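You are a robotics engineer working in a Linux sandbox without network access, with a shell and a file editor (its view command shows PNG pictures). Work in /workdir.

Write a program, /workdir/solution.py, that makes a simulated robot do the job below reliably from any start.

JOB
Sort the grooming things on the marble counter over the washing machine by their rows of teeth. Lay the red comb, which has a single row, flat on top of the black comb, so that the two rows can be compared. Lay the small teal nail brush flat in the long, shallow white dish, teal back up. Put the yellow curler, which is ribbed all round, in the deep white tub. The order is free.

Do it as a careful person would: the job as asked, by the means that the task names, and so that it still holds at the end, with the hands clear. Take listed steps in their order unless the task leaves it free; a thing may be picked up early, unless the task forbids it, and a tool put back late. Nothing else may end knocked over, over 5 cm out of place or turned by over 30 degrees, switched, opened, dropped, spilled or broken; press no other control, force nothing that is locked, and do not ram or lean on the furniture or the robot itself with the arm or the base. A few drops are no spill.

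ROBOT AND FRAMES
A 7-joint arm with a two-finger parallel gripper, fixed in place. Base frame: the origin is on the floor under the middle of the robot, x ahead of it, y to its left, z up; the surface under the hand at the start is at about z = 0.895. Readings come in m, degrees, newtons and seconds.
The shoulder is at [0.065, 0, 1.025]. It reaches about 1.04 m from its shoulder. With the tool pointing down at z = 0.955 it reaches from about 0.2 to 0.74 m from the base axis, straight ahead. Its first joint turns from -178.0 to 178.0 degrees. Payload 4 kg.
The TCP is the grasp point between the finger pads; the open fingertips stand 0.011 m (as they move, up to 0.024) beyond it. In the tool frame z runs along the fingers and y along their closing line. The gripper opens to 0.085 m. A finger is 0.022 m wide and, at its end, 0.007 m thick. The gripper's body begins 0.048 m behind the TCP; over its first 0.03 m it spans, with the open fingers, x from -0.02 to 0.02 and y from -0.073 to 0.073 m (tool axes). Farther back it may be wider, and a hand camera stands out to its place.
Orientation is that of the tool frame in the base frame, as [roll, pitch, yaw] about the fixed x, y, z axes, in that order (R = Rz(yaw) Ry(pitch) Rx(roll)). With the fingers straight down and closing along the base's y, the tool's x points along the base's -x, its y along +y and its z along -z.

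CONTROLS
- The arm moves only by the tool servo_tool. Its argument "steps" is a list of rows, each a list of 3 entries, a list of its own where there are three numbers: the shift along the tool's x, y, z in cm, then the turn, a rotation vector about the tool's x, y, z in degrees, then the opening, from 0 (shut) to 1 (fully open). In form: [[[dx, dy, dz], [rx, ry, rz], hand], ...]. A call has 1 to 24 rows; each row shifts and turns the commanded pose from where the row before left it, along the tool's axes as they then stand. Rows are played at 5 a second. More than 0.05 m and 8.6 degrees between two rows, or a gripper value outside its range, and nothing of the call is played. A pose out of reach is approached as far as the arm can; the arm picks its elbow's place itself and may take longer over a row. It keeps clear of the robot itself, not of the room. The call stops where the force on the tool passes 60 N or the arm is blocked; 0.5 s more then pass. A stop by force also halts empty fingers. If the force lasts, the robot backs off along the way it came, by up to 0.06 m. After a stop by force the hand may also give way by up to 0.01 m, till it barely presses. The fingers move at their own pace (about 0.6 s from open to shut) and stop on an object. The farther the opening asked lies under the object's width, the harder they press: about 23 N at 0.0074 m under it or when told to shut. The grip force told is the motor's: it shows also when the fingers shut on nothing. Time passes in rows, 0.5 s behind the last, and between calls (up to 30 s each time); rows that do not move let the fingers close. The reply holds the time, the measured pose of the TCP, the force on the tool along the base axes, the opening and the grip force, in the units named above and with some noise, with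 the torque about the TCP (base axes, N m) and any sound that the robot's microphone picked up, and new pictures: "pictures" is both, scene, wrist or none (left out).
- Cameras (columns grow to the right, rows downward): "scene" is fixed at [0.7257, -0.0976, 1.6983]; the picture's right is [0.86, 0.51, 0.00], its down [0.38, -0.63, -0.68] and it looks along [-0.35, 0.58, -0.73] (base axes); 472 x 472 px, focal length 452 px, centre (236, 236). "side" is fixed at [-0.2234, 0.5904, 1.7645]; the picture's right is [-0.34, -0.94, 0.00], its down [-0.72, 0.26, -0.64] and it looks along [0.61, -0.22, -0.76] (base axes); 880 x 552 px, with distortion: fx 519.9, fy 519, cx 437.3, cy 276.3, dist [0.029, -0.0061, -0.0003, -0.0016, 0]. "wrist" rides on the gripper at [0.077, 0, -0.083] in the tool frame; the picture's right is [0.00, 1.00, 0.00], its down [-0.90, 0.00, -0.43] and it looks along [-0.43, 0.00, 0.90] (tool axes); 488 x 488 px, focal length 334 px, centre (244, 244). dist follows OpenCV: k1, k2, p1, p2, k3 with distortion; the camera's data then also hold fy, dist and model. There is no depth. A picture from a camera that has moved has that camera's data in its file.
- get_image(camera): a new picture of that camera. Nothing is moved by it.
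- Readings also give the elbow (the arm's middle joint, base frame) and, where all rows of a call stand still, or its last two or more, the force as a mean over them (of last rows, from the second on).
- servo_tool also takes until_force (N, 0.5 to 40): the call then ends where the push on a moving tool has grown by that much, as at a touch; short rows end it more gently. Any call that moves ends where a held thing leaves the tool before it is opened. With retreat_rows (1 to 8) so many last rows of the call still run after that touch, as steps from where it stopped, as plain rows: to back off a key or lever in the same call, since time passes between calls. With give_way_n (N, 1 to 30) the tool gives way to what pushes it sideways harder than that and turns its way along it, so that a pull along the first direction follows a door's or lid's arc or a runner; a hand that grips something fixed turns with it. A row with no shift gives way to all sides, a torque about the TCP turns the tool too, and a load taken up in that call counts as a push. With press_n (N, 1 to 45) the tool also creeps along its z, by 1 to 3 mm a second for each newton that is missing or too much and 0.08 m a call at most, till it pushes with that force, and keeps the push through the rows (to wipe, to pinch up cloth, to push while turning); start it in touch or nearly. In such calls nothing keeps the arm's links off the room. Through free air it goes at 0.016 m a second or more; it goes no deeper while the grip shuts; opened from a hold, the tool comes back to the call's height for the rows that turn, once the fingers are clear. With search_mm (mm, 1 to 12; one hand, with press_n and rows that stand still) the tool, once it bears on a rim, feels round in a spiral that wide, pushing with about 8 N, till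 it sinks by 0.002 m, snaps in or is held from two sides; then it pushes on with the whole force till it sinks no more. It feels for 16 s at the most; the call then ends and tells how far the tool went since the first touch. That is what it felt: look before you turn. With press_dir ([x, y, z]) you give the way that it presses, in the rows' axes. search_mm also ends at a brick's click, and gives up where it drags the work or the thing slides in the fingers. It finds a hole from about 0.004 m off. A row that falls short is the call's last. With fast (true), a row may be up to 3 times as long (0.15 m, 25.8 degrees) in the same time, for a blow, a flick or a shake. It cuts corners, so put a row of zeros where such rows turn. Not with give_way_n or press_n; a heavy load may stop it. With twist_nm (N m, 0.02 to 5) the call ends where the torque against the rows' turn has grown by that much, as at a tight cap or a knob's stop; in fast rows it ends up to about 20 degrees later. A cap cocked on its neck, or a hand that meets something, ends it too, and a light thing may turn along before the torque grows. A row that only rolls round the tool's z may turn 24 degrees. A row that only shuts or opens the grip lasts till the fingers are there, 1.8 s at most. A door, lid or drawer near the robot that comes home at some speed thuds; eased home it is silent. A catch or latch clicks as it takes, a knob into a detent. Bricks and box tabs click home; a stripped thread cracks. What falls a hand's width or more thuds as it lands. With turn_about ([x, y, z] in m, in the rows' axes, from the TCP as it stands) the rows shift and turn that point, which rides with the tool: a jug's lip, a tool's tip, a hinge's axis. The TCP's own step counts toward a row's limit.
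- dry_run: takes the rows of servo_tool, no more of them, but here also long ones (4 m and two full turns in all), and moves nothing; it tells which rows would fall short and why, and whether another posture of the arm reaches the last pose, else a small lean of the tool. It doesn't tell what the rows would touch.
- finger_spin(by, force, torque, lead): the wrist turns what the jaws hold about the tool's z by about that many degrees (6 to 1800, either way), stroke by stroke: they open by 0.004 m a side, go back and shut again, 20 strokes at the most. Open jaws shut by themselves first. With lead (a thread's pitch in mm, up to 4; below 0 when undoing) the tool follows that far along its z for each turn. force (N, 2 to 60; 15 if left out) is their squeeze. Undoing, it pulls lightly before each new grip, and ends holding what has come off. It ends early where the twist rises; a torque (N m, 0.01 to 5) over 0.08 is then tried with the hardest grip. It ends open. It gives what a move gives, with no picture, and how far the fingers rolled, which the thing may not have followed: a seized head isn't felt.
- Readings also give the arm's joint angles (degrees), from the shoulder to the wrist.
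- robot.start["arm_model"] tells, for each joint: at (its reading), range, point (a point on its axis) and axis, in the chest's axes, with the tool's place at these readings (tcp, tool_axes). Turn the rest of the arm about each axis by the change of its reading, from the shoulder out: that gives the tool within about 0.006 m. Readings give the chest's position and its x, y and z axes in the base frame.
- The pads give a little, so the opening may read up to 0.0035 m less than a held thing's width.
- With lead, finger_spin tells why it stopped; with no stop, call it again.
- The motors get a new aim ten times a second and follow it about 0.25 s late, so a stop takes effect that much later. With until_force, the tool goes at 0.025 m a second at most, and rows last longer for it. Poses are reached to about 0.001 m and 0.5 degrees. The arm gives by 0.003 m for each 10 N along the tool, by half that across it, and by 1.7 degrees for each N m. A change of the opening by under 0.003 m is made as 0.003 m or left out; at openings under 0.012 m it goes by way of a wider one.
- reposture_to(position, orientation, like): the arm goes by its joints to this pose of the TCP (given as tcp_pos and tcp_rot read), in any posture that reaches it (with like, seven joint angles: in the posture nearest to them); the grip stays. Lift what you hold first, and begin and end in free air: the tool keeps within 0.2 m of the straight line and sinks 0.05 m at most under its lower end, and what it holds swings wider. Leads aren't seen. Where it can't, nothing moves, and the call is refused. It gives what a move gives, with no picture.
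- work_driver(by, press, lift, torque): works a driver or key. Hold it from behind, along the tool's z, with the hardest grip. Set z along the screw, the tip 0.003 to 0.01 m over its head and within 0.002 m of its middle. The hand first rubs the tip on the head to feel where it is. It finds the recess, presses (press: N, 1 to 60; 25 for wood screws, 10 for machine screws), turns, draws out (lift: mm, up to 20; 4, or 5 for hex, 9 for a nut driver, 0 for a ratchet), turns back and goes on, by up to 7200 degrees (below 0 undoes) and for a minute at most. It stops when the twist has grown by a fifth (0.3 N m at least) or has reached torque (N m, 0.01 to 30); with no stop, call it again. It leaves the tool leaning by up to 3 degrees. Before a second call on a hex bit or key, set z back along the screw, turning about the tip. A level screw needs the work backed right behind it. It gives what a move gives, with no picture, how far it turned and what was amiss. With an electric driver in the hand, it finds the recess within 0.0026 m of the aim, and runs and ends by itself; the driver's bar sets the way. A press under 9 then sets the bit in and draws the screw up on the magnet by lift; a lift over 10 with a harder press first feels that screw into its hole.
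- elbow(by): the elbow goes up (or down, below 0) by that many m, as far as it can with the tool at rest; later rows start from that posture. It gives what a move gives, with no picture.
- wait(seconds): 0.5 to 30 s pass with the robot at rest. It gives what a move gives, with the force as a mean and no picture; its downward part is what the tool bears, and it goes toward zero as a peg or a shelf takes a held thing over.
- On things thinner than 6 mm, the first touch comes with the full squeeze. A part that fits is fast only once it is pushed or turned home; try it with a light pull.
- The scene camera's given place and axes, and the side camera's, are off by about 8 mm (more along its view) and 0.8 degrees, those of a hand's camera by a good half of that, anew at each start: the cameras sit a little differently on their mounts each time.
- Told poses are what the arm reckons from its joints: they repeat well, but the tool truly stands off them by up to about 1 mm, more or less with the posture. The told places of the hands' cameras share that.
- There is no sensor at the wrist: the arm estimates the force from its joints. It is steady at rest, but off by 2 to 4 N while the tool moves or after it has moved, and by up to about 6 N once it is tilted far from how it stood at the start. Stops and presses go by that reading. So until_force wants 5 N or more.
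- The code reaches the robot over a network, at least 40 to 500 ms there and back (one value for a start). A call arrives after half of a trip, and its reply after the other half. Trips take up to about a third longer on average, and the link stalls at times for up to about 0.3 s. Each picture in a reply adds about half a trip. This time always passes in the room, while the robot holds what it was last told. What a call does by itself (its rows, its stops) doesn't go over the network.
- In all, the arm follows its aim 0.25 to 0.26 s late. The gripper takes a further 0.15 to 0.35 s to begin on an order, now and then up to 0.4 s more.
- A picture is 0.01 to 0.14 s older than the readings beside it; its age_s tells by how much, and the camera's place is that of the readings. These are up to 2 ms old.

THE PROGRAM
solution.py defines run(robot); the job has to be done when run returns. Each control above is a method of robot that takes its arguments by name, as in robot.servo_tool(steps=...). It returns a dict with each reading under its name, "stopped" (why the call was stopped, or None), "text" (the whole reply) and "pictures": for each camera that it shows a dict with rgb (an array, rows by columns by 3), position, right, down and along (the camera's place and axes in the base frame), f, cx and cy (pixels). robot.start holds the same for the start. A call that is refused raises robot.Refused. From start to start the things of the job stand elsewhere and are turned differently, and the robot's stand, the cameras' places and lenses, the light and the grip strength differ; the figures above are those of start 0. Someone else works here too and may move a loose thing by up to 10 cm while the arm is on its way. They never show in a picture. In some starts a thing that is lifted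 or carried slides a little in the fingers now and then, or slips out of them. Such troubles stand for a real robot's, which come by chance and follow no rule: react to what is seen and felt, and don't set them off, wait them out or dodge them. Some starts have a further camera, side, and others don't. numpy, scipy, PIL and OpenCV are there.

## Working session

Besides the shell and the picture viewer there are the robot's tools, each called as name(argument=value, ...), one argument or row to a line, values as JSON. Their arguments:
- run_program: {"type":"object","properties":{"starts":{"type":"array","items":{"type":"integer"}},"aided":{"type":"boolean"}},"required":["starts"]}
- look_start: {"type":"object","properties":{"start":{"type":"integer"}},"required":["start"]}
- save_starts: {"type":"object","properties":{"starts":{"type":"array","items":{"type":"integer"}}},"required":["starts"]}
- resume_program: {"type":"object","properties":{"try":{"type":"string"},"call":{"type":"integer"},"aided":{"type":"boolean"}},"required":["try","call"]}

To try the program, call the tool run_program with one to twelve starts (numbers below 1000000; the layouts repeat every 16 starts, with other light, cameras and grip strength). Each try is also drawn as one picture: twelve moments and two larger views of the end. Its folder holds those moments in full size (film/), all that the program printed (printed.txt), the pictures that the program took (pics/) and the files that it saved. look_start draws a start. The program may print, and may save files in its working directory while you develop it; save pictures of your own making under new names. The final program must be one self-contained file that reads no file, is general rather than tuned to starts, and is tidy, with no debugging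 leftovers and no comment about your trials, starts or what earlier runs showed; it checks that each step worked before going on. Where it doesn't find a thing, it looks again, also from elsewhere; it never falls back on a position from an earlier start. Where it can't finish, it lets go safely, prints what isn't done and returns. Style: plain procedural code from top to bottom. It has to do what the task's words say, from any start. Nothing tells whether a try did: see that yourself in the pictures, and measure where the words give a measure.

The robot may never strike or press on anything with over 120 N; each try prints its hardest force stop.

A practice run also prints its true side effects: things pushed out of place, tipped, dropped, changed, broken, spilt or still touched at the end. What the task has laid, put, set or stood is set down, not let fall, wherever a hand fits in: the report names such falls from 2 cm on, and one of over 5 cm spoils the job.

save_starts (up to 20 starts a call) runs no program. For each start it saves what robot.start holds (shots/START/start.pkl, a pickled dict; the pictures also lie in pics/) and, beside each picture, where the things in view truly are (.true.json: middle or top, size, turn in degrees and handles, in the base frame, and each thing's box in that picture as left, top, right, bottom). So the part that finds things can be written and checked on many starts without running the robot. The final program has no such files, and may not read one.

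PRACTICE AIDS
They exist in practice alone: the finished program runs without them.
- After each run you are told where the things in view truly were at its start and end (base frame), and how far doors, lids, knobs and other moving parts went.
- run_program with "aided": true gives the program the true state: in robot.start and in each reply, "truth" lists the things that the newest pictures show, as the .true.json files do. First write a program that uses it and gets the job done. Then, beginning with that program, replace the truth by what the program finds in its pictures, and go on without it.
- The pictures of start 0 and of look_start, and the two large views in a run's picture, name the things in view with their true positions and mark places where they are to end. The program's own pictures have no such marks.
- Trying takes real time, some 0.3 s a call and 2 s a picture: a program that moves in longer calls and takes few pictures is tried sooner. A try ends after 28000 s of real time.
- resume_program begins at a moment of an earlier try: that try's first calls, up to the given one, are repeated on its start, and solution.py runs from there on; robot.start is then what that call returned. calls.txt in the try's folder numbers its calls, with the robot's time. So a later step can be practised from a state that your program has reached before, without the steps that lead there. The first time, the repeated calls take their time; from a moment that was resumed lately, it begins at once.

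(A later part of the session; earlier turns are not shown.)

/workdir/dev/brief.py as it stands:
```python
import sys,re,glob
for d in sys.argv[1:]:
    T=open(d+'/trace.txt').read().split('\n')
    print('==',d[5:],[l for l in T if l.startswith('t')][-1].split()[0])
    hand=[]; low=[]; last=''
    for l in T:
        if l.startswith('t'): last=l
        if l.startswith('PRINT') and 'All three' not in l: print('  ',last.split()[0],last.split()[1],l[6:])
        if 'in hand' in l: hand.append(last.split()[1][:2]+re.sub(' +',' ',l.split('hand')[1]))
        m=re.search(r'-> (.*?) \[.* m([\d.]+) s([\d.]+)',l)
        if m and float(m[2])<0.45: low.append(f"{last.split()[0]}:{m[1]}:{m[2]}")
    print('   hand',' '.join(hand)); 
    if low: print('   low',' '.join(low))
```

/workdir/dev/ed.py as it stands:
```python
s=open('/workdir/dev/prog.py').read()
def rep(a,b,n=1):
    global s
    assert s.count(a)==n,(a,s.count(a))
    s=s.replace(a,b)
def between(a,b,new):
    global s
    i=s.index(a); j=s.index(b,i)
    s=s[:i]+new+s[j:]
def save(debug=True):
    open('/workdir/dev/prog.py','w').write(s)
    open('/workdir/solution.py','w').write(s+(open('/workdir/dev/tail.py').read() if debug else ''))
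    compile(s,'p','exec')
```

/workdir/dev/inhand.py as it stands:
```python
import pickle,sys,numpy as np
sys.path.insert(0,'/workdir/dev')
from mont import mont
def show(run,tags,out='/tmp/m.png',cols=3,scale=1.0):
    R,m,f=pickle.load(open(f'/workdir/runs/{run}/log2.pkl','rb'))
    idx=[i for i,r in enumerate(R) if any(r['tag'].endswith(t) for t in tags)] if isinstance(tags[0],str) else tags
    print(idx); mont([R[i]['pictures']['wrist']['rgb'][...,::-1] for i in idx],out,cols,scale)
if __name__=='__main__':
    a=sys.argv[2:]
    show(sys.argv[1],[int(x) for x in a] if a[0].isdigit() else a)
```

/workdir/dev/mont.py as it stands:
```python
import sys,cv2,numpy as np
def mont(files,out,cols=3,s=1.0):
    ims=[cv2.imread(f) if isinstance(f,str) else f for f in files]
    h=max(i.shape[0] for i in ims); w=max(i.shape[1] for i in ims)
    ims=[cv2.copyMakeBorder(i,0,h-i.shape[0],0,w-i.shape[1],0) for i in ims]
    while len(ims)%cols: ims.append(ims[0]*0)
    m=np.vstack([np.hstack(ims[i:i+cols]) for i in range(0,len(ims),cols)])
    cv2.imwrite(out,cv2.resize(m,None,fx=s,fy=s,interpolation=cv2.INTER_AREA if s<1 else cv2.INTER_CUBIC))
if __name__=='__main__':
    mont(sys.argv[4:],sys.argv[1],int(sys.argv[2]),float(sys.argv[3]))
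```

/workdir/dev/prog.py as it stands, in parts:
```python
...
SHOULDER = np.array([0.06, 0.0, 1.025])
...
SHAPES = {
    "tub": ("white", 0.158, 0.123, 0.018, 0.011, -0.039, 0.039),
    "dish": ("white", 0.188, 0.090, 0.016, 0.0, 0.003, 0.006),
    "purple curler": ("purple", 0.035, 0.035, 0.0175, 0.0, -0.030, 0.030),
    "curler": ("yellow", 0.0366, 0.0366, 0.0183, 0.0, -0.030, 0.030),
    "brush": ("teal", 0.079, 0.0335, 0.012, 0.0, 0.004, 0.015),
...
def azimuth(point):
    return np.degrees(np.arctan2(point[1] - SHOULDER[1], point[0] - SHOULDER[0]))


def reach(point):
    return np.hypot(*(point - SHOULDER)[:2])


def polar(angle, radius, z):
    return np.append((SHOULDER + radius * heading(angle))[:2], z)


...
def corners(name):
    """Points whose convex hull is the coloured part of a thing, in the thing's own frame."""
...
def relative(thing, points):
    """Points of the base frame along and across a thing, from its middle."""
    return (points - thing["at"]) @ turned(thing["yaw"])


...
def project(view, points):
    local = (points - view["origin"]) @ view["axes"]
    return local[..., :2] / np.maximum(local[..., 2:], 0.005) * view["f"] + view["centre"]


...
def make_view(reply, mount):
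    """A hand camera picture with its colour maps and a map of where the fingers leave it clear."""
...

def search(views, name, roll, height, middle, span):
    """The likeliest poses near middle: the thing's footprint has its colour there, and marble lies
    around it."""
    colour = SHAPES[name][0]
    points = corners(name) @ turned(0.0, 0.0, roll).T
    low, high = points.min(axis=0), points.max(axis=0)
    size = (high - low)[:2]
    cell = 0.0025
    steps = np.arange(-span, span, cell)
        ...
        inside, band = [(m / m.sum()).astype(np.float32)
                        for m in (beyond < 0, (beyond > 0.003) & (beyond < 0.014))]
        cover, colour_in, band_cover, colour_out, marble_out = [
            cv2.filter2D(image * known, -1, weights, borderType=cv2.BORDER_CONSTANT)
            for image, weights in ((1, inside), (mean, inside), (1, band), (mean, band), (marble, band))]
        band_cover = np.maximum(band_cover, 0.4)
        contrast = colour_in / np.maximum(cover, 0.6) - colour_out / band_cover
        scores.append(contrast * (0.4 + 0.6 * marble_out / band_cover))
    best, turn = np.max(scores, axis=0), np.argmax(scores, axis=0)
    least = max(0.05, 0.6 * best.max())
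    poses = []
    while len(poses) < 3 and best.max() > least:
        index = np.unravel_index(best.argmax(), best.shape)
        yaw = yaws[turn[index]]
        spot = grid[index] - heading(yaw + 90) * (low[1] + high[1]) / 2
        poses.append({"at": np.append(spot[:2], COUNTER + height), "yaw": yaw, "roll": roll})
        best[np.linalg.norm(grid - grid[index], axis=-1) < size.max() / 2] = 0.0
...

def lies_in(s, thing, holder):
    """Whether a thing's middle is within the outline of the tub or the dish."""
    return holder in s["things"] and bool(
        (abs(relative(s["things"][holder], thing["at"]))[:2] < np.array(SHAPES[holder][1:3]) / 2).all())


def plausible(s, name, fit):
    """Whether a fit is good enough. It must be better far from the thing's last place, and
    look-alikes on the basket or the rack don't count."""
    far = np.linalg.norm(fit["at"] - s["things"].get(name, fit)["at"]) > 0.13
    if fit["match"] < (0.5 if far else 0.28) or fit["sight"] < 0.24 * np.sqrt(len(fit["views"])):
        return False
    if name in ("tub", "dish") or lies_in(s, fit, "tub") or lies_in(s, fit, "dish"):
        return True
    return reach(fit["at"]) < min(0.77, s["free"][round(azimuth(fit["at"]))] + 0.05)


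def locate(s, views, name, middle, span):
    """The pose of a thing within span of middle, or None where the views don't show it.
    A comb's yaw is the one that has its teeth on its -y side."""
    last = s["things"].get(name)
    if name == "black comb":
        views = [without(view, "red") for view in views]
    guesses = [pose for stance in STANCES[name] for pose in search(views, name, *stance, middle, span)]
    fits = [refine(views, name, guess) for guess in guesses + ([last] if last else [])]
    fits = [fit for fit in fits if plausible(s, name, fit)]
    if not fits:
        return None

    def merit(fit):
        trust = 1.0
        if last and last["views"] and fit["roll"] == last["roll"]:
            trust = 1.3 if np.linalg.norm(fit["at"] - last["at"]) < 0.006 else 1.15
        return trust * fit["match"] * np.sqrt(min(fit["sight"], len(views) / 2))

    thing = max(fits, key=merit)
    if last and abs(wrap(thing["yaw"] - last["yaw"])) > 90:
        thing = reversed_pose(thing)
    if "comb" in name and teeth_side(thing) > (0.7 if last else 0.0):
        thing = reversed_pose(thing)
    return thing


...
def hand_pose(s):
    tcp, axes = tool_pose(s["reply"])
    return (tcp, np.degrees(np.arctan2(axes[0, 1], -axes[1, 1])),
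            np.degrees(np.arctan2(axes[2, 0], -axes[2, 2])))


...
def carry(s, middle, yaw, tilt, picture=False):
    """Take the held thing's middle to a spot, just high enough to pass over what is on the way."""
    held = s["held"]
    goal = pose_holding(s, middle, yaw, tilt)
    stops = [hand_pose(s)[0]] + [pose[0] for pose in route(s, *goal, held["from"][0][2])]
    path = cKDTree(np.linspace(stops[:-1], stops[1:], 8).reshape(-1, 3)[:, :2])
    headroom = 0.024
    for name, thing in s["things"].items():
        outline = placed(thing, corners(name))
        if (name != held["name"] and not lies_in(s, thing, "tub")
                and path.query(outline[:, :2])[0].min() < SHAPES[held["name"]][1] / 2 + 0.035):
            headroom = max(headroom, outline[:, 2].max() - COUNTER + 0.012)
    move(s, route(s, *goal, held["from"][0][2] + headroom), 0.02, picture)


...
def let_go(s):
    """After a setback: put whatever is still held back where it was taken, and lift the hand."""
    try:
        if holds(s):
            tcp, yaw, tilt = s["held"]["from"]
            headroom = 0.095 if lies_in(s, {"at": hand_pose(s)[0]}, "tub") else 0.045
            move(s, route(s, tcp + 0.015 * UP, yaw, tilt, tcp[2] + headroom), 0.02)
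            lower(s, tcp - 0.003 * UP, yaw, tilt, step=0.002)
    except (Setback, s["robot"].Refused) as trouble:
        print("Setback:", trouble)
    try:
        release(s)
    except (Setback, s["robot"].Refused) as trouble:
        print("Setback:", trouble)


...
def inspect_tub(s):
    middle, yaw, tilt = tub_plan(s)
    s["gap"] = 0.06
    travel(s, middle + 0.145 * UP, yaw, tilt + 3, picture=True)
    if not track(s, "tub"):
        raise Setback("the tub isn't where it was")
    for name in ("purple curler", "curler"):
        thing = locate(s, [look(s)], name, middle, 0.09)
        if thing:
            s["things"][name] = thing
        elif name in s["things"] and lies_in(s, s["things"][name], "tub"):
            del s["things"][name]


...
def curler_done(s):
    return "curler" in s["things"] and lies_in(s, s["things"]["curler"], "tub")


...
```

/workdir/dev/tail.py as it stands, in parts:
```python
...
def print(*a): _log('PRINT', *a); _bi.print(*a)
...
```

View /tmp/m.png

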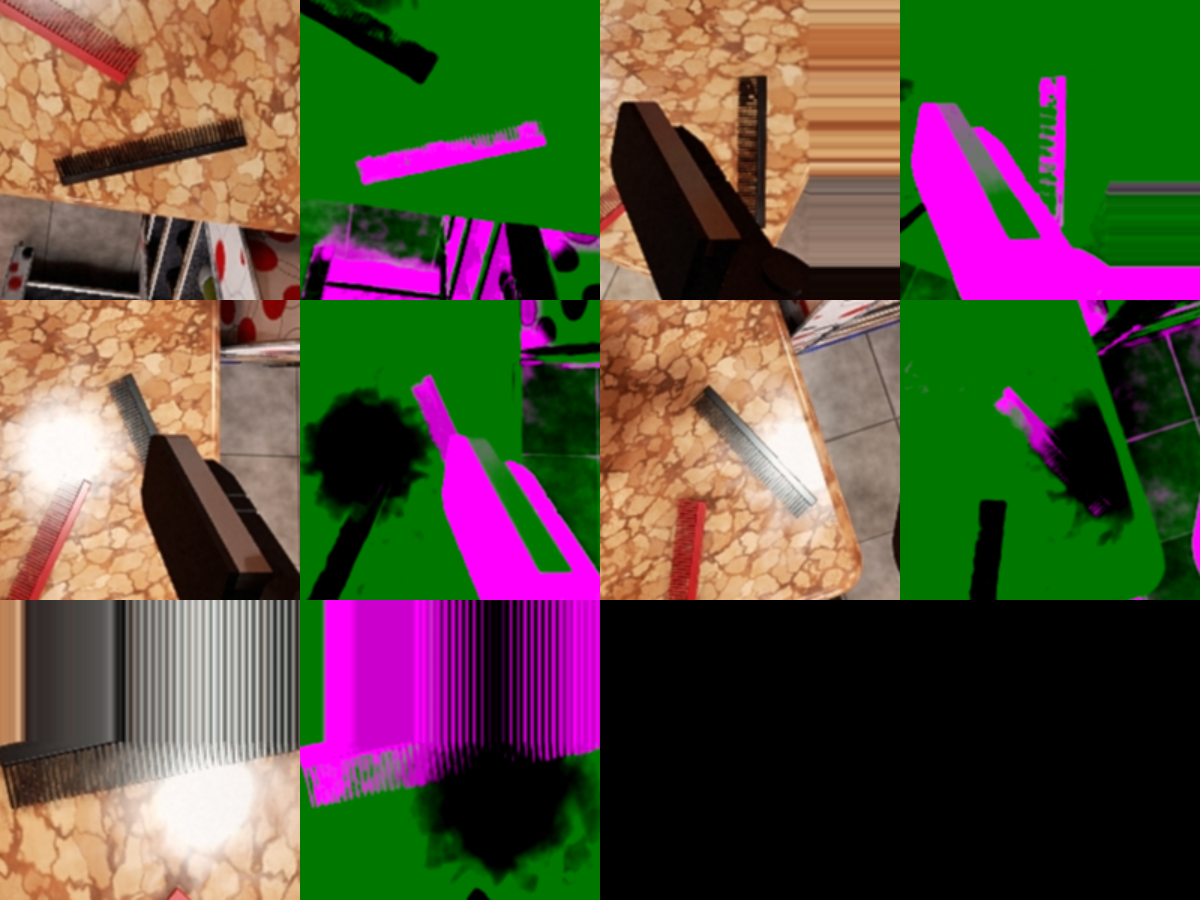

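```bash
cd /workdir/dev; grep -n "lies_in\|search(" prog.py; python3 - <<'E'
from ed import *
rep('''    return np.degrees(np.arctan2(point[1] - SHOULDER[1], point[0] - SHOULDER[0]))''',
    '''    return np.degrees(np.arctan2(point[..., 1] - SHOULDER[1], point[..., 0] - SHOULDER[0]))''')
rep('''    return np.hypot(*(point - SHOULDER)[:2])''','''    return np.linalg.norm((point - SHOULDER)[..., :2], axis=-1)''')
between('def lies_in(','def locate(','''def plausible(s, name, fit):
    """Whether a fit is good enough. Far from the thing's last place it must be better."""
    far = np.linalg.norm(fit["at"] - s["things"].get(name, fit)["at"]) > 0.13
    return (fit["match"] > (0.5 if far else 0.28) and fit["sight"] > 0.24 * np.sqrt(len(fit["views"]))
            and in_bounds(s, name, fit["at"]))


''')
rep('''def search(views, name, roll, height, middle, span):''','''def lies_in(s, holder, points):
    """Which of the points are within the outline of the tub or the dish."""
    if holder not in s["things"]:
        return False
    half = np.array(SHAPES[holder][1:3]) / 2
    return (abs(relative(s["things"][holder], points))[..., :2] < half).all(axis=-1)


def in_bounds(s, name, points):
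    """At which of the points a thing can lie: look-alikes on the basket or the rack don't count."""
    limit = np.minimum(0.77, s["free"][np.rint(azimuth(points)).astype(int)] + 0.05)
    return ((reach(points) < limit) | lies_in(s, "tub", points) | lies_in(s, "dish", points)
            | (name in ("tub", "dish")))


def search(s, views, name, roll, height, middle, span):''')
rep('''    best, turn = np.max(scores, axis=0), np.argmax(scores, axis=0)''','''    best, turn = np.max(scores, axis=0) * in_bounds(s, name, grid), np.argmax(scores, axis=0)''')
rep('search(views, name, *stance, middle, span)','search(s, views, name, *stance, middle, span)')
rep('lies_in(s, thing, "tub")','lies_in(s, "tub", thing["at"])')
rep('lies_in(s, {"at": hand_pose(s)[0]}, "tub")','lies_in(s, "tub", hand_pose(s)[0])')
rep('lies_in(s, s["things"][name], "tub")','lies_in(s, "tub", s["things"][name]["at"])')
rep('lies_in(s, s["things"]["curler"], "tub")','lies_in(s, "tub", s["things"]["curler"]["at"])')
save()
E
grep -n "lies_in" prog.py | cut -c1-130
cat > t12.py <<'E'
import pickle,sys,glob,re,numpy as np
sys.path.insert(0,'/workdir/dev')
import prog as P
from multiprocessing import Pool
def one(d):
    R,m,f=pickle.load(open(d+'/log2.pkl','rb'))
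    T=open(d+'/trace.txt').read()
    s={'things':{},'free':f}; views=[P.make_view(r,m) for r in R[:6]]; out=[]
    for n in P.SHAPES:
        t=P.locate(s,views,n,P.polar(50,.55,0),.48)
        k=re.search(r'-> '+n+r' (None|\[([-\d. ]+)\])',T)
        if t: s['things'][n]=t
        if t is None or k[2] is None: out.append(f"{n}: old {k[1]} new {None if t is None else np.round(t['at'],3)}")
        elif np.linalg.norm(t['at'][:2]-np.array(k[2].split(),float))>0.003: out.append(f"{n}: {k[1]} {np.round(t['at'],4)}")
    return d[-7:]+' '+'; '.join(out) if out else ''
if __name__=='__main__':
    with Pool(2) as p:
        for o in p.map(one,sorted(glob.glob('/workdir/runs/01[6-9]_*'))):
            if o: print(o)
E
OMP_NUM_THREADS=1 python3 t12.py
```

```text
335:def search(views, name, roll, height, middle, span):
435:def lies_in(s, thing, holder):
447:    if name in ("tub", "dish") or lies_in(s, fit, "tub") or lies_in(s, fit, "dish"):
458:    guesses = [pose for stance in STANCES[name] for pose in search(views, name, *stance, middle, span)]
837:        if (name != held["name"] and not lies_in(s, thing, "tub")
869:            headroom = 0.095 if lies_in(s, {"at": hand_pose(s)[0]}, "tub") else 0.045
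975:        elif name in s["things"] and lies_in(s, s["things"][name], "tub"):
993:    return "curler" in s["things"] and lies_in(s, s["things"]["curler"], "tub")
335:def lies_in(s, holder, points):
346:    return ((reach(points) < limit) | lies_in(s, "tub", points) | lies_in(s, "dish", points)
842:        if (name != held["name"] and not lies_in(s, "tub", thing["at"])
874:            headroom = 0.095 if lies_in(s, "tub", hand_pose(s)[0]) else 0.045
980:        elif name in s["things"] and lies_in(s, "tub", s["things"][name]["at"]):
998:    return "curler" in s["things"] and lies_in(s, "tub", s["things"]["curler"]["at"])
start69 black comb: old None new [0.501 0.188 0.897]
start85 black comb: old None new [0.5   0.187 0.897]
```

run_program(
  starts=[88,89,90,91,92,93,94,95],
)

```text
start 88: the program ran to its end; ended at 249 s after 91 calls; force stops 0; side effects: none; picture: runs/020_start88/film.png
truly, at the start (base frame, m): comb middle [0.33, 0.335, 0.897], turned 179.0 degrees; comb middle [0.616, 0.344, 0.897], turned -19.0 degrees; bench nail brush middle [0.271, 0.496, 0.911], turned 130.0 degrees; wax disc dish top [0.243, 0.648, 0.899], turned -45.0 degrees; hair curler middle [0.452, 0.24, 0.925], turned -1.0 degrees; white plastic tub top [0.751, 0.508, 0.899], turned -45.0 degrees; cotton wool ball middle [0.39, 0.494, 0.902]; washing machine half load key middle [0.175, 0.432, 0.768], slid to -0.0 (shut 0.0, open 0.004); washing machine power key middle [0.147, 0.46, 0.768], slid to -0.0 (shut 0.0, open 0.004); wax disc dish middle [0.243, 0.648, 0.901], turned -45.0 degrees
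truly, at the end (base frame, m): comb middle [0.614, 0.345, 0.901], turned -19.0 degrees; comb middle [0.616, 0.344, 0.897], turned -19.0 degrees; bench nail brush middle [0.26, 0.63, 0.915], turned -45.0 degrees; wax disc dish top [0.243, 0.648, 0.899], turned -45.0 degrees; hair curler middle [0.74, 0.499, 0.929], turned 63.0 degrees; white plastic tub top [0.751, 0.508, 0.899], turned -45.0 degrees; cotton wool ball middle [0.39, 0.494, 0.902]; washing machine programme dial middle [0.34, 0.261, 0.757], turned to 0.0 degrees (shut 0.0, open 270.0)
truly, parts that move: washing machine half load key slides from 0 (shut) to 4 (open) mm: -0 at the start, -0 to -0 on the way, -0 at the end; washing machine power key slides from 0 (shut) to 4 (open) mm: -0 at the start, -0 to -0 on the way, -0 at the end; washing machine programme dial turns from 0 (shut) to 270 (open) degrees: 0 at the start, 0 to 0 on the way, 0 at the end; right woven basket lid turns from 0 (shut) to 92 (open) degrees: -0 at the start, -0 to -0 on the way, -0 at the end; towel radiator return valve turns from 0 (shut) to 180 (open) degrees: 180 at the start, 180 to 180 on the way, 180 at the end; dotted shoe rack clear flap turns from 0 (shut) to 170 (open) degrees: -0 at the start, -0 to -0 on the way, -0 at the end; washing machine soap drawer slides from 0 (shut) to 150 (open) mm: 0 at the start, 0 to 0 on the way, 0 at the end; washing machine door turns from 0 (shut) to 125 (open) degrees: 0 at the start, 0 to 0 on the way, 0 at the end
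All three things are in their places.

start 89: the program ran to its end; ended at 221 s after 84 calls; force stops 0; side effects: none; picture: runs/020_start89/film.png
truly, at the start (base frame, m): comb middle [0.279, 0.389, 0.897], turned -120.0 degrees; comb middle [0.564, 0.37, 0.897], turned 115.0 degrees; bench nail brush middle [0.225, 0.552, 0.911], turned 122.0 degrees; wax disc dish top [0.32, 0.626, 0.899], turned -50.0 degrees; hair curler middle [0.477, 0.466, 0.925], turned -145.0 degrees; white plastic tub top [0.759, 0.5, 0.899], turned -45.0 degrees; cotton wool ball middle [0.39, 0.494, 0.902]; washing machine programme dial middle [0.34, 0.261, 0.757], turned to 0.0 degrees (shut 0.0, open 270.0)
truly, at the end (base frame, m): comb middle [0.564, 0.369, 0.901], turned 114.0 degrees; comb middle [0.564, 0.37, 0.897], turned 115.0 degrees; bench nail brush middle [0.338, 0.609, 0.915], turned -49.0 degrees; wax disc dish top [0.32, 0.626, 0.899], turned -50.0 degrees; hair curler middle [0.746, 0.488, 0.929], turned -179.0 degrees; white plastic tub top [0.759, 0.5, 0.899], turned -45.0 degrees; cotton wool ball middle [0.39, 0.494, 0.902]; washing machine programme dial middle [0.34, 0.261, 0.757], turned to 0.0 degrees (shut 0.0, open 270.0)
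truly, parts that move: washing machine programme dial turns from 0 (shut) to 270 (open) degrees: 0 at the start, 0 to 0 on the way, 0 at the end; towel radiator return valve turns from 0 (shut) to 180 (open) degrees: 180 at the start, 180 to 180 on the way, 180 at the end; right woven basket lid turns from 0 (shut) to 92 (open) degrees: -0 at the start, -0 to -0 on the way, -0 at the end; washing machine door turns from 0 (shut) to 125 (open) degrees: 0 at the start, 0 to 0 on the way, 0 at the end
All three things are in their places.

start 90: the program ran to its end; ended at 299 s after 120 calls; force stops 0; side effects: none; picture: runs/020_start90/film.png
truly, at the start (base frame, m): comb middle [0.358, 0.28, 0.897], turned 45.0 degrees; comb middle [0.497, 0.308, 0.897], turned -34.0 degrees; bench nail brush middle [0.144, 0.45, 0.911], turned 164.0 degrees; wax disc dish top [0.232, 0.542, 0.899], turned -49.0 degrees; hair curler middle [0.444, 0.243, 0.925], turned -144.0 degrees
truly, at the end (base frame, m): comb middle [0.498, 0.309, 0.901], turned -33.0 degrees; comb middle [0.497, 0.308, 0.897], turned -34.0 degrees; bench nail brush middle [0.23, 0.541, 0.915], turned 130.0 degrees; wax disc dish top [0.232, 0.542, 0.899], turned -49.0 degrees; hair curler middle [0.675, 0.421, 0.929], turned -87.0 degrees; cotton wool ball middle [0.319, 0.424, 0.902]; wax disc dish middle [0.232, 0.542, 0.901], turned -49.0 degrees; light blue cleaning cloth middle [0.4, 0.71, 1.171], its own corners [[0.376, 0.718, 1.155], [0.451, 0.659, 1.157], [0.492, 0.723, 1.155], [0.313, 0.802, 1.158]], 41% lying open; white plastic tub middle [0.686, 0.432, 0.934], turned -45.0 degrees; washing machine programme dial middle [0.269, 0.19, 0.757], turned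 to 0.0 degrees (shut 0.0, open 270.0); right woven basket lid middle [0.41, 0.733, 1.15], turned to -0.0 degrees (shut 0.0, open 92.0); hair curler middle [0.714, 0.46, 0.929], turned -45.0 degrees; towel radiator return valve middle [0.637, 0.624, 1.3], turned to 180.0 degrees (shut 0.0, open 180.0)
truly, parts that move: washing machine programme dial turns from 0 (shut) to 270 (open) degrees: 0 at the start, 0 to 0 on the way, 0 at the end; right woven basket lid turns from 0 (shut) to 92 (open) degrees: -0 at the start, -0 to -0 on the way, -0 at the end; towel radiator return valve turns from 0 (shut) to 180 (open) degrees: 180 at the start, 180 to 180 on the way, 180 at the end; towel radiator supply valve turns from 0 (shut) to 180 (open) degrees: 0 at the start, 0 to 0 on the way, 0 at the end; washing machine door turns from 0 (shut) to 125 (open) degrees: 0 at the start, 0 to 0 on the way, 0 at the end
Setback: the curler no longer lies as it did
All three things are in their places.

start 91: the program ran to its end; ended at 278 s after 107 calls; force stops 0; side effects: none; picture: runs/020_start91/film.png
truly, at the start (base frame, m): comb middle [0.371, 0.19, 0.897], turned 138.0 degrees; comb middle [0.475, 0.372, 0.897], turned -11.0 degrees; bench nail brush middle [0.206, 0.39, 0.911], turned 152.0 degrees; wax disc dish top [0.291, 0.502, 0.899], turned -133.0 degrees; hair curler middle [0.398, 0.253, 0.925], turned -34.0 degrees; white plastic tub top [0.719, 0.397, 0.899], turned -45.0 degrees; cotton wool ball middle [0.355, 0.459, 0.902]; wax disc dish middle [0.291, 0.502, 0.901], turned -133.0 degrees; washing machine programme dial middle [0.304, 0.225, 0.757], turned to 0.0 degrees (shut 0.0, open 270.0)
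truly, at the end (base frame, m): comb middle [0.474, 0.373, 0.901], turned -11.0 degrees; comb middle [0.475, 0.372, 0.897], turned -11.0 degrees; bench nail brush middle [0.277, 0.486, 0.915], turned -133.0 degrees; wax disc dish top [0.291, 0.502, 0.899], turned -133.0 degrees; hair curler middle [0.709, 0.386, 0.929], turned -48.0 degrees; white plastic tub top [0.719, 0.397, 0.899], turned -45.0 degrees; cotton wool ball middle [0.355, 0.459, 0.902]; wax disc dish middle [0.291, 0.502, 0.901], turned -133.0 degrees; white plastic tub middle [0.719, 0.397, 0.934], turned -45.0 degrees; washing machine programme dial middle [0.304, 0.225, 0.757], turned to 0.0 degrees (shut 0.0, open 270.0); hair curler middle [0.747, 0.425, 0.929], turned -45.0 degrees
truly, parts that move: washing machine programme dial turns from 0 (shut) to 270 (open) degrees: 0 at the start, 0 to 0 on the way, 0 at the end; right woven basket lid turns from 0 (shut) to 92 (open) degrees: -0 at the start, -0 to -0 on the way, -0 at the end; towel radiator return valve turns from 0 (shut) to 180 (open) degrees: 180 at the start, 180 to 180 on the way, 180 at the end; dotted shoe rack clear flap turns from 0 (shut) to 170 (open) degrees: -0 at the start, -0 to -0 on the way, -0 at the end; washing machine door turns from 0 (shut) to 125 (open) degrees: 0 at the start, 0 to 0 on the way, 0 at the end
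All three things are in their places.

start 92: the program ran to its end; ended at 364 s after 162 calls; force stops 0; side effects: none; picture: runs/020_start92/film.png
truly, at the start (base frame, m): comb middle [0.317, 0.335, 0.897], turned -45.0 degrees; comb middle [0.421, 0.363, 0.897], turned -4.0 degrees; bench nail brush middle [0.16, 0.448, 0.911], turned 159.0 degrees; wax disc dish top [0.235, 0.556, 0.899], turned 136.0 degrees; hair curler middle [0.293, 0.266, 0.925], turned -163.0 degrees; cotton wool ball middle [0.355, 0.459, 0.902]; washing machine programme dial middle [0.304, 0.225, 0.757], turned to 0.0 degrees (shut 0.0, open 270.0)
truly, at the end (base frame, m): comb middle [0.422, 0.364, 0.901], turned -4.0 degrees; comb middle [0.422, 0.364, 0.897], turned -4.0 degrees; bench nail brush middle [0.234, 0.555, 0.915], turned 136.0 degrees; wax disc dish top [0.235, 0.556, 0.899], turned 136.0 degrees; hair curler middle [0.714, 0.456, 0.929], turned -103.0 degrees; cotton wool ball middle [0.355, 0.459, 0.902]; wax disc dish middle [0.235, 0.556, 0.901], turned 136.0 degrees; washing machine programme dial middle [0.304, 0.225, 0.757], turned to 0.0 degrees (shut 0.0, open 270.0); white plastic tub middle [0.725, 0.463, 0.934], turned -45.0 degrees
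truly, parts that move: washing machine programme dial turns from 0 (shut) to 270 (open) degrees: 0 at the start, 0 to 0 on the way, 0 at the end; right woven basket lid turns from 0 (shut) to 92 (open) degrees: -0 at the start, -0 to -0 on the way, -0 at the end; towel radiator return valve turns from 0 (shut) to 180 (open) degrees: 180 at the start, 180 to 180 on the way, 180 at the end; washing machine half load key slides from 0 (shut) to 4 (open) mm: -0 at the start, -0 to -0 on the way, -0 at the end; washing machine power key slides from 0 (shut) to 4 (open) mm: -0 at the start, -0 to -0 on the way, -0 at the end; washing machine soap drawer slides from 0 (shut) to 150 (open) mm: 0 at the start, 0 to 0 on the way, 0 at the end; washing machine door turns from 0 (shut) to 125 (open) degrees: 0 at the start, 0 to 0 on the way, 0 at the end
Setback: the red comb slipped out of the fingers
Setback: the red comb slipped out of the fingers
All three things are in their places.

start 93: the program ran to its end; ended at 226 s after 105 calls; force stops 0; side effects: none; picture: runs/020_start93/film.png
truly, at the start (base frame, m): comb middle [0.431, 0.098, 0.897], turned -48.0 degrees; comb middle [0.537, 0.221, 0.897], turned 47.0 degrees; bench nail brush middle [0.204, 0.313, 0.911], turned 177.0 degrees; wax disc dish top [0.227, 0.53, 0.899], turned 168.0 degrees; hair curler middle [0.339, 0.285, 0.925], turned -115.0 degrees
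truly, at the end (base frame, m): comb middle [0.537, 0.219, 0.901], turned 47.0 degrees; comb middle [0.537, 0.221, 0.897], turned 47.0 degrees; bench nail brush middle [0.229, 0.529, 0.915], turned -11.0 degrees; wax disc dish top [0.227, 0.53, 0.899], turned 168.0 degrees; hair curler middle [0.656, 0.331, 0.929], turned -129.0 degrees; cotton wool ball middle [0.319, 0.424, 0.902]; white plastic tub middle [0.666, 0.344, 0.934], turned -45.0 degrees; hair curler middle [0.694, 0.372, 0.929], turned -45.0 degrees; manicure case middle [0.761, 0.425, 0.971], turned -45.0 degrees; washing machine programme dial middle [0.269, 0.19, 0.757], turned to 0.0 degrees (shut 0.0, open 270.0); wax disc dish middle [0.227, 0.53, 0.901], turned 168.0 degrees
truly, parts that move: washing machine programme dial turns from 0 (shut) to 270 (open) degrees: 0 at the start, 0 to 0 on the way, 0 at the end; right woven basket lid turns from 0 (shut) to 92 (open) degrees: -0 at the start, -0 to -0 on the way, -0 at the end; towel radiator return valve turns from 0 (shut) to 180 (open) degrees: 180 at the start, 180 to 180 on the way, 180 at the end; towel radiator supply valve turns from 0 (shut) to 180 (open) degrees: 0 at the start, 0 to 0 on the way, 0 at the end; washing machine half load key slides from 0 (shut) to 4 (open) mm: -0 at the start, -0 to -0 on the way, -0 at the end; washing machine power key slides from 0 (shut) to 4 (open) mm: -0 at the start, -0 to -0 on the way, -0 at the end; dotted shoe rack clear flap turns from 0 (shut) to 170 (open) degrees: -0 at the start, -0 to -0 on the way, -0 at the end; washing machine soap drawer slides from 0 (shut) to 150 (open) mm: 0 at the start, 0 to 0 on the way, 0 at the end
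All three things are in their places.

start 94: the program ran to its end; ended at 311 s after 119 calls; force stops 0; side effects: none; picture: runs/020_start94/film.png
truly, at the start (base frame, m): comb middle [0.287, 0.319, 0.897], turned -160.0 degrees; comb middle [0.558, 0.358, 0.897], turned 44.0 degrees; bench nail brush middle [0.155, 0.413, 0.911], turned -143.0 degrees; wax disc dish top [0.148, 0.673, 0.899], turned -45.0 degrees; hair curler middle [0.446, 0.362, 0.925], turned 84.0 degrees; white plastic tub top [0.655, 0.533, 0.899], turned -45.0 degrees; cotton wool ball middle [0.355, 0.459, 0.902]; washing machine programme dial middle [0.304, 0.225, 0.757], turned to 0.0 degrees (shut 0.0, open 270.0)
truly, at the end (base frame, m): comb middle [0.561, 0.357, 0.901], turned 45.0 degrees; comb middle [0.559, 0.359, 0.897], turned 44.0 degrees; bench nail brush middle [0.164, 0.655, 0.915], turned -45.0 degrees; wax disc dish top [0.148, 0.673, 0.899], turned -45.0 degrees; hair curler middle [0.644, 0.524, 0.929], turned 144.0 degrees; white plastic tub top [0.655, 0.533, 0.899], turned -45.0 degrees; cotton wool ball middle [0.355, 0.459, 0.902]; washing machine programme dial middle [0.304, 0.225, 0.757], turned to 0.0 degrees (shut 0.0, open 270.0); white plastic tub middle [0.655, 0.533, 0.934], turned -45.0 degrees; light blue cleaning cloth middle [0.436, 0.746, 1.171], its own corners [[0.411, 0.754, 1.155], [0.486, 0.695, 1.157], [0.528, 0.758, 1.155], [0.348, 0.837, 1.158]], 41% lying open
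truly, parts that move: washing machine programme dial turns from 0 (shut) to 270 (open) degrees: 0 at the start, 0 to 0 on the way, 0 at the end; right woven basket lid turns from 0 (shut) to 92 (open) degrees: -0 at the start, -0 to -0 on the way, -0 at the end; towel radiator return valve turns from 0 (shut) to 180 (open) degrees: 180 at the start, 180 to 180 on the way, 180 at the end; washing machine half load key slides from 0 (shut) to 4 (open) mm: -0 at the start, -0 to -0 on the way, -0 at the end; washing machine power key slides from 0 (shut) to 4 (open) mm: -0 at the start, -0 to -0 on the way, -0 at the end; washing machine soap drawer slides from 0 (shut) to 150 (open) mm: 0 at the start, 0 to 0 on the way, 0 at the end; washing machine door turns from 0 (shut) to 125 (open) degrees: 0 at the start, 0 to 0 on the way, 0 at the end
Setback: the brush slipped out of the fingers
Setback: the red comb slipped out of the fingers
All three things are in their places.

start 95: the program ran to its end; ended at 280 s after 121 calls; force stops 0; side effects: none; picture: runs/020_start95/film.png
truly, at the start (base frame, m): comb middle [0.264, 0.275, 0.897], turned -70.0 degrees; comb middle [0.53, 0.25, 0.897], turned -140.0 degrees; bench nail brush middle [0.092, 0.425, 0.911], turned -62.0 degrees; wax disc dish top [0.218, 0.512, 0.899], turned -41.0 degrees; hair curler middle [0.405, 0.238, 0.925], turned -168.0 degrees; white plastic tub top [0.693, 0.371, 0.899], turned -45.0 degrees; cotton wool ball middle [0.319, 0.424, 0.902]; wax disc dish middle [0.218, 0.512, 0.901], turned -41.0 degrees; light blue cleaning cloth middle [0.4, 0.71, 1.171], its own corners [[0.376, 0.718, 1.155], [0.451, 0.659, 1.157], [0.492, 0.723, 1.155], [0.313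, 0.802, 1.158]], 41% lying open; washing machine programme dial middle [0.269, 0.19, 0.757], turned to 0.0 degrees (shut 0.0, open 270.0)
truly, at the end (base frame, m): comb middle [0.53, 0.251, 0.901], turned -141.0 degrees; comb middle [0.53, 0.251, 0.897], turned -140.0 degrees; bench nail brush middle [0.22, 0.513, 0.915], turned -40.0 degrees; wax disc dish top [0.218, 0.512, 0.899], turned -41.0 degrees; hair curler middle [0.683, 0.36, 0.929], turned -152.0 degrees; white plastic tub top [0.693, 0.371, 0.899], turned -45.0 degrees; cotton wool ball middle [0.319, 0.424, 0.902]; wax disc dish middle [0.218, 0.512, 0.901], turned -41.0 degrees; white plastic tub middle [0.693, 0.371, 0.934], turned -45.0 degrees; light blue cleaning cloth middle [0.4, 0.71, 1.171], its own corners [[0.376, 0.718, 1.155], [0.451, 0.659, 1.157], [0.492, 0.723, 1.155], [0.313, 0.802, 1.158]], 41% lying open; hair curler middle [0.721, 0.399, 0.929], turned -45.0 degrees; washing machine programme dial middle [0.269, 0.19, 0.757], turned to 0.0 degrees (shut 0.0, open 270.0); right woven basket lid middle [0.41, 0.733, 1.15], turned to -0.0 degrees (shut 0.0, open 92.0); towel radiator return valve middle [0.637, 0.624, 1.3], turned to 180.0 degrees (shut 0.0, open 180.0)
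truly, parts that move: washing machine programme dial turns from 0 (shut) to 270 (open) degrees: 0 at the start, 0 to 0 on the way, 0 at the end; right woven basket lid turns from 0 (shut) to 92 (open) degrees: -0 at the start, -0 to -0 on the way, -0 at the end; towel radiator return valve turns from 0 (shut) to 180 (open) degrees: 180 at the start, 180 to 180 on the way, 180 at the end; towel radiator supply valve turns from 0 (shut) to 180 (open) degrees: 0 at the start, 0 to 0 on the way, 0 at the end; dotted shoe rack clear flap turns from 0 (shut) to 170 (open) degrees: -0 at the start, -0 to -0 on the way, -0 at the end; washing machine door turns from 0 (shut) to 125 (open) degrees: 0 at the start, 0 to 0 on the way, 0 at the end
Setback: the red comb slipped out of the fingers
All three things are in their places.
```

```bash
cd /workdir; python3 dev/brief.py runs/020_start* | grep -v "   hand"; grep -B8 -A14 "PRINT Setback" runs/020_start90/trace.txt | grep -v "^t.*survey" | cut -c1-140 | sed 's/  */ /g'
```

```text
== 020_start88 t249
== 020_start89 t221
== 020_start90 t299
   t63 curler_job>take>close_in>lower Setback: the curler no longer lies as it did
== 020_start91 t278
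== 020_start92 t364
   t161 comb_job>carry Setback: the red comb slipped out of the fingers
   t230 comb_job>carry Setback: the red comb slipped out of the fingers
== 020_start93 t226
== 020_start94 t310
   t127 brush_job>carry Setback: the brush slipped out of the fingers
   t270 comb_job>set_down>lower Setback: the red comb slipped out of the fingers
== 020_start95 t280
   t159 comb_job>carry Setback: the red comb slipped out of the fingers
t56 curler_job>inspect_tub>travel n20 [0.6737 0.4214 1.0736] rel10 tilt22 gap0.0600 J[ 28 52 -21 27 14 81 8] F[-1.3, 1.2, -1.2] PIC6 
 -> tub [0.6852 0.431 ] yaw44.9 roll0 m0.87 s0.75 0.3s
 -> purple curler [0.7139 0.46 ] yaw0.0 roll0 m0.67 s1.00 0.0s
 -> curler None 0.1s
t60 curler_job>take>close_in>travel n12 [0.4402 0.2421 1.0591] rel-2 tilt19 gap0.0851 J[ 14 8 -21 100 5 54 -7] F[0.9, 0.8, -0.3] PIC7 
 -> curler [0.4432 0.2427] yaw0.0 roll0 m0.59 s1.00 0.1s
t63 curler_job>take>close_in>lower n12 [0.4414 0.241 1.0063] rel-3 tilt19 gap0.0600 J[ 15 11 -21 106 8 45 -10] F[0.8, 1.0, 0.2] PIC8 
 -> curler [0.3363 0.153 ] yaw-67.4 roll90 m0.53 s0.53 0.2s
PRINT Setback: the curler no longer lies as it did
t65 let_go>release>set_gap n3 [0.4414 0.241 1.0065] rel-3 tilt19 gap0.0680 J[ 15 11 -21 106 8 45 -10] F[0.7, 1.1, 0.1] 
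t67 let_go>release>rise n7 [0.4415 0.2413 1.0862] rel-3 tilt19 gap0.0680 J[ 14 7 -21 95 5 59 -7] F[-0.7, 0.6, -0.2] 
 elbow [0.166, 0.0109, 1.432] -> [0.166, 0.0109, 1.432] dt1.0 dtcp0.0001 J[10 15 -35 74 2 89 56] 
 elbow [0.1751, 0.0171, 1.4291] -> [0.1428, 0.0468, 1.4352] dt2.0 dtcp0.0006 J[12 17 -38 70 6 95 68] 
 -> tub [0.6852 0.4321] yaw45.0 roll0 m0.64 s2.55 1.0s
 -> dish [0.2319 0.5421] yaw130.8 roll0 m0.89 s3.36 0.9s
 -> purple curler [0.7127 0.4596] yaw0.0 roll0 m0.84 s2.14 0.2s
```

```bash
cd /workdir; grep -A3 "purple curler \[0.7127" runs/020_start90/trace.txt | head -3; grep -- "-> curler" runs/020_start90/trace.txt | sed -n 4,9p; python3 dev/inhand.py 020_start90 7 8 16
```

```text
    -> purple curler [0.7127 0.4596] yaw0.0 roll0 m0.84 s2.14 0.2s
    -> curler [0.3776 0.1832] yaw0.0 roll0 m0.60 s6.00 0.8s
    -> brush [0.1447 0.449 ] yaw164.8 roll0 m0.81 s3.22 2.4s
    -> curler [0.3363 0.153 ] yaw-67.4 roll90 m0.53 s0.53 0.2s
    -> curler [0.3776 0.1832] yaw0.0 roll0 m0.60 s6.00 0.8s
    -> curler None 0.1s
    -> curler [0.3759 0.1827] yaw0.0 roll0 m0.70 s1.00 0.2s
    -> curler [0.3767 0.1827] yaw0.0 roll0 m0.76 s1.00 0.2s
    -> curler [0.3779 0.1826] yaw0.0 roll0 m0.62 s1.00 0.2s
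[7, 8, 16]
```

View /tmp/m.png

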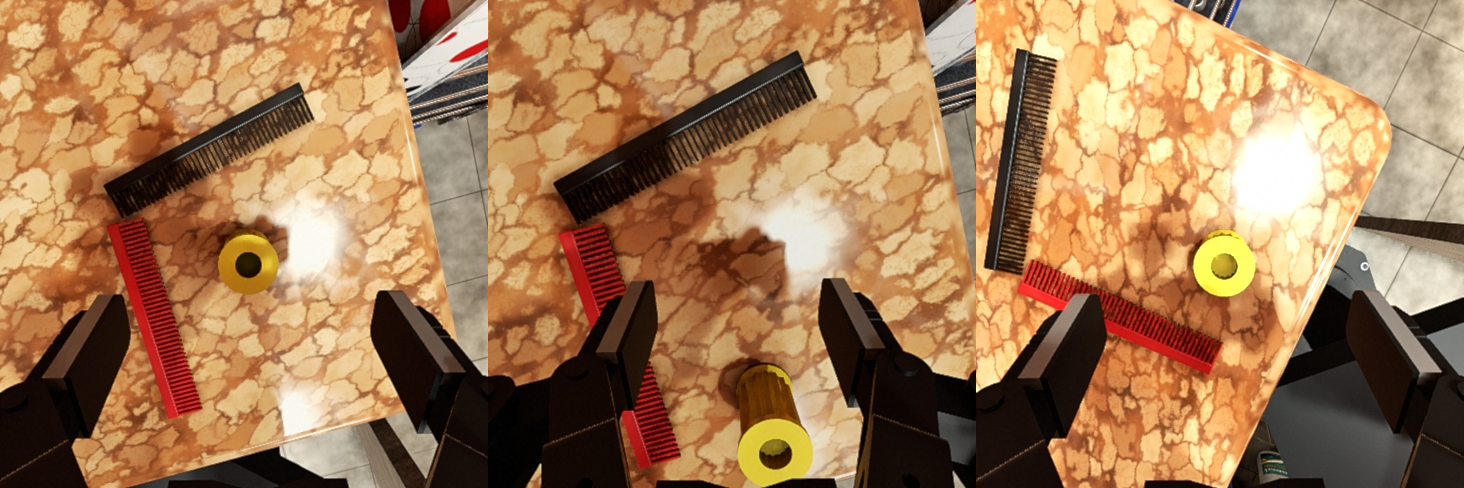

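```bash
cd /workdir; cat > dev/t13.py <<'E'
import pickle,sys,glob,re,numpy as np,cv2,collections
sys.path.insert(0,'/workdir/dev')
import prog as P
from mont import mont
rows=[]
for d in sorted(glob.glob('/workdir/runs/009_*')+glob.glob('/workdir/runs/01[6-9]_*')+glob.glob('/workdir/runs/02*')):
    try: T=open(d+'/trace.txt').read().split('\n')
    except: continue
    for l in T:
        if l.startswith('t'):
            k=re.search(r'PIC(\d+)',l); pic=int(k[1]) if k else None; tag=l.split()[1]
        k=re.search(r'-> (.*?) \[([-\d. ]+)\] yaw(\S+) roll(\S+) m([\d.]+) s([\d.]+)',l)
        if k: rows.append((k[1],'survey' in tag,float(k[5]),float(k[6]),d,pic,np.array(k[2].split(),float),float(k[3]),int(k[4])))
pickle.dump(rows,open('/tmp/rows.pkl','wb'))
for n in P.SHAPES:
    for sv in (True,False):
        m=np.sort([r[2] for r in rows if r[0]==n and r[1]==sv]); s=np.sort([r[3] for r in rows if r[0]==n and r[1]==sv])
        print(n,'survey' if sv else 'close',len(m),m[:6],np.median(m),'sight',s[:3])
low=sorted([r for r in rows if r[0]=='curler' and not r[1]],key=lambda r:r[2])[:6]
ims=[]
for r in low:
    R,m,f=pickle.load(open(r[4]+'/log2.pkl','rb')); v=P.make_view(R[r[5]],m); print(r[4][-7:],r[5],r[2])
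    p=P.project(v,np.append(r[6],0.935))
    a=R[r[5]]['pictures']['wrist']['rgb'][...,::-1]; b=np.dstack([(v['yellow']*255).astype(np.uint8)]*3)
    ims+=[cv2.getRectSubPix(np.ascontiguousarray(x),(260,260),tuple(map(float,p))) for x in (a,b)]
mont(ims,'/tmp/m.png',4,1.0)
E
python3 dev/t13.py
```

```text
tub survey 117 [0.46 0.46 0.47 0.47 0.48 0.49] 0.61 sight [1.65 1.69 1.69]
tub close 142 [0.52 0.53 0.59 0.6  0.6  0.6 ] 0.73 sight [0.55 0.57 0.57]
dish survey 117 [0.85 0.86 0.87 0.87 0.87 0.88] 0.91 sight [2.31 2.33 2.34]
dish close 46 [0.49 0.53 0.55 0.55 0.56 0.56] 0.71 sight [0.49 0.52 0.55]
purple curler survey 117 [0.47 0.49 0.51 0.51 0.52 0.54] 0.75 sight [1.65 1.66 1.69]
purple curler close 142 [0.52 0.52 0.52 0.53 0.53 0.54] 0.61 sight [1. 1. 1.]
curler survey 116 [0.47 0.53 0.55 0.55 0.58 0.59] 0.67 sight [2. 2. 2.]
curler close 211 [0.3  0.34 0.35 0.35 0.36 0.38] 0.72 sight [0.41 0.47 0.53]
brush survey 117 [0.57 0.61 0.61 0.62 0.63 0.65] 0.81 sight [2.   2.18 2.26]
brush close 253 [0.51 0.55 0.62 0.63 0.66 0.68] 0.83 sight [0.3  0.34 0.49]
red comb survey 117 [0.57 0.58 0.58 0.59 0.59 0.6 ] 0.74 sight [2.98 3.03 3.14]
red comb close 299 [0.56 0.6  0.61 0.64 0.64 0.65] 0.82 sight [0.51 0.54 0.55]
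black comb survey 70 [0.34 0.35 0.38 0.4  0.41 0.42] 0.6 sight [0.99 1.01 1.29]
black comb close 109 [0.47 0.49 0.56 0.57 0.58 0.59] 0.75 sight [0.33 0.41 0.42]
start59 8 0.3
start75 9 0.34
start50 9 0.35
start59 9 0.35
start74 9 0.36
start63 9 0.38
```

View /tmp/m.png

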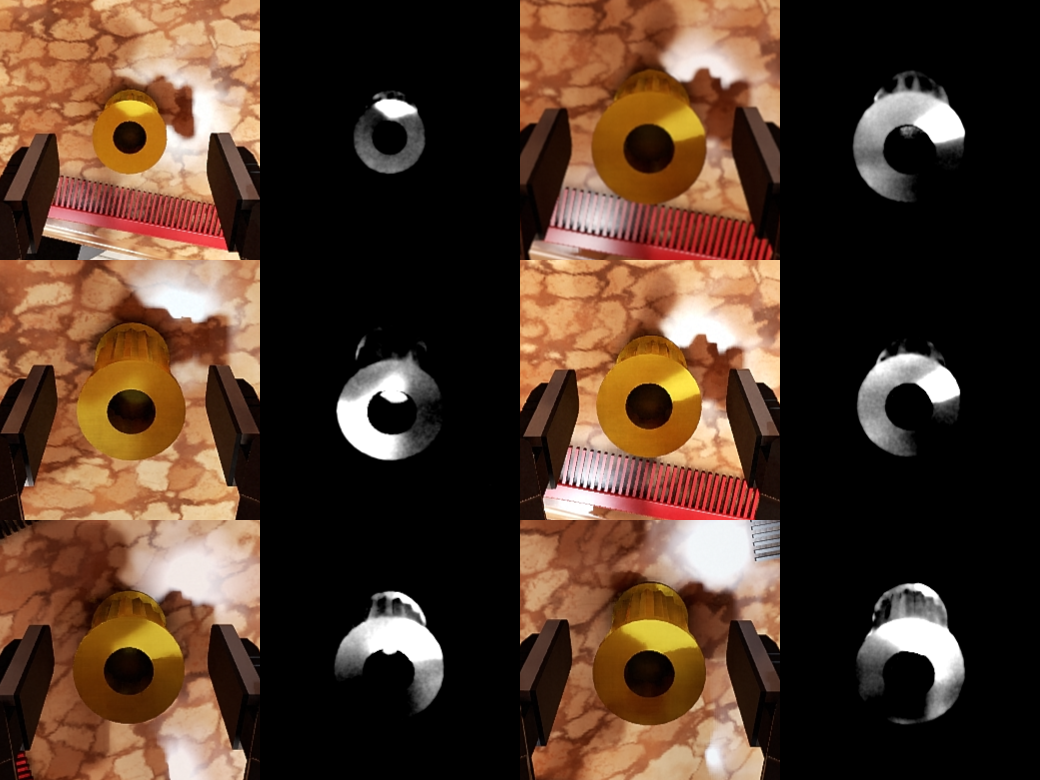

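```bash
cd /workdir; cat > dev/t14.py <<'E'
import pickle,sys,numpy as np,cv2
sys.path.insert(0,'/workdir/dev')
import prog as P
rows=pickle.load(open('/tmp/rows.pkl','rb'))
c=sorted([r for r in rows if r[0]=='curler' and not r[1] and r[8]==0 and P.reach(np.append(r[6],0))<0.6],key=lambda r:r[2])
data=[]
for r in c:
    data.append(r)
out=[]
import functools
@functools.lru_cache(2)
def load(d): return pickle.load(open(d+'/log2.pkl','rb'))
for r in sorted(data,key=lambda r:r[4]):
    R,m,f=load(r[4]); out.append((r,R[r[5]],m,f))
pickle.dump(out,open('/tmp/cur.pkl','wb'))
out.sort(key=lambda o:o[0][2])
for r,rep,m,f in out[:8]+out[20::25]:
    v=P.make_view(rep,m); rgb=rep['pictures']['wrist']['rgb']
    h,s,val=cv2.split(cv2.cvtColor(cv2.GaussianBlur(rgb.astype(np.float32)/255,(0,0),0.7),cv2.COLOR_RGB2HSV))
    mask=np.zeros(h.shape,np.uint8); cv2.fillConvexPoly(mask,cv2.convexHull(P.project(v,P.corners('curler')+np.append(r[6],.925)).astype(np.int32)),1)
    ins=(cv2.erode(mask,np.ones((5,5)))>0)&(val>0.2); o=(cv2.dilate(mask,np.ones((9,9)))==0)&(v['marble']>0.5)&(v['clear']>0)
    stone=(h>10)&(h<42)&(s>0.3)&(val>0.25)
    y=s*h/60
    print(r[4][-2:],r[5],r[2],'y in',np.round(np.percentile(y[ins],[10,30,50]),2),'out',np.round(np.percentile(y[o],[50,90,99]),2),'st',np.round(np.percentile(y[stone],[50,75]),2),'dh in',np.round(np.percentile(h[ins],[10,30,50])-np.median(h[stone])),'s in',np.round(np.percentile(s[ins],[10,50]),2),'out',np.round(np.percentile(s[o],[50,99]),2))
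E
python3 dev/t14.py
```

```text
59 8 0.3 y in [0.48 0.51 0.52] out [0.23 0.27 0.29] st [0.23 0.25] dh in [4. 5. 6.] s in [0.78 0.91] out [0.5  0.75]
75 9 0.34 y in [0.43 0.46 0.5 ] out [0.24 0.27 0.29] st [0.24 0.26] dh in [2. 5. 7.] s in [0.84 0.95] out [0.62 0.81]
50 9 0.35 y in [0.42 0.47 0.5 ] out [0.23 0.26 0.27] st [0.23 0.25] dh in [-0.  4.  7.] s in [0.81 0.91] out [0.53 0.82]
59 9 0.35 y in [0.45 0.49 0.53] out [0.23 0.27 0.29] st [0.24 0.26] dh in [1. 4. 7.] s in [0.79 0.9 ] out [0.53 0.74]
74 9 0.36 y in [0.42 0.45 0.49] out [0.22 0.24 0.26] st [0.22 0.23] dh in [2. 4. 7.] s in [0.78 0.95] out [0.54 0.82]
63 9 0.38 y in [0.41 0.47 0.5 ] out [0.21 0.24 0.26] st [0.22 0.23] dh in [1. 5. 7.] s in [0.72 0.95] out [0.52 0.81]
77 8 0.39 y in [0.35 0.42 0.47] out [0.26 0.28 0.3 ] st [0.26 0.27] dh in [-3.  1.  4.] s in [0.7  0.82] out [0.61 0.87]
75 8 0.41 y in [0.46 0.49 0.5 ] out [0.24 0.26 0.28] st [0.24 0.25] dh in [5. 7. 7.] s in [0.84 0.94] out [0.58 0.8 ]
50 8 0.58 y in [0.44 0.53 0.56] out [0.23 0.26 0.28] st [0.23 0.25] dh in [ 1.  9. 11.] s in [0.83 0.86] out [0.5  0.78]
92 7 0.66 y in [0.59 0.6  0.6 ] out [0.22 0.24 0.26] st [0.22 0.23] dh in [20. 24. 24.] s in [0.72 0.74] out [0.52 0.74]
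73 10 0.69 y in [0.6  0.62 0.63] out [0.25 0.28 0.38] st [0.25 0.27] dh in [15. 19. 21.] s in [0.78 0.8 ] out [0.58 0.77]
83 9 0.71 y in [0.59 0.61 0.62] out [0.2  0.23 0.24] st [0.2  0.22] dh in [23. 25. 26.] s in [0.7  0.76] out [0.5  0.87]
70 7 0.74 y in [0.57 0.59 0.6 ] out [0.22 0.25 0.27] st [0.22 0.24] dh in [22. 24. 30.] s in [0.58 0.62] out [0.5  0.74]
91 8 0.79 y in [0.5  0.53 0.54] out [0.24 0.26 0.28] st [0.24 0.25] dh in [10. 11. 11.] s in [0.8  0.89] out [0.57 0.79]
```

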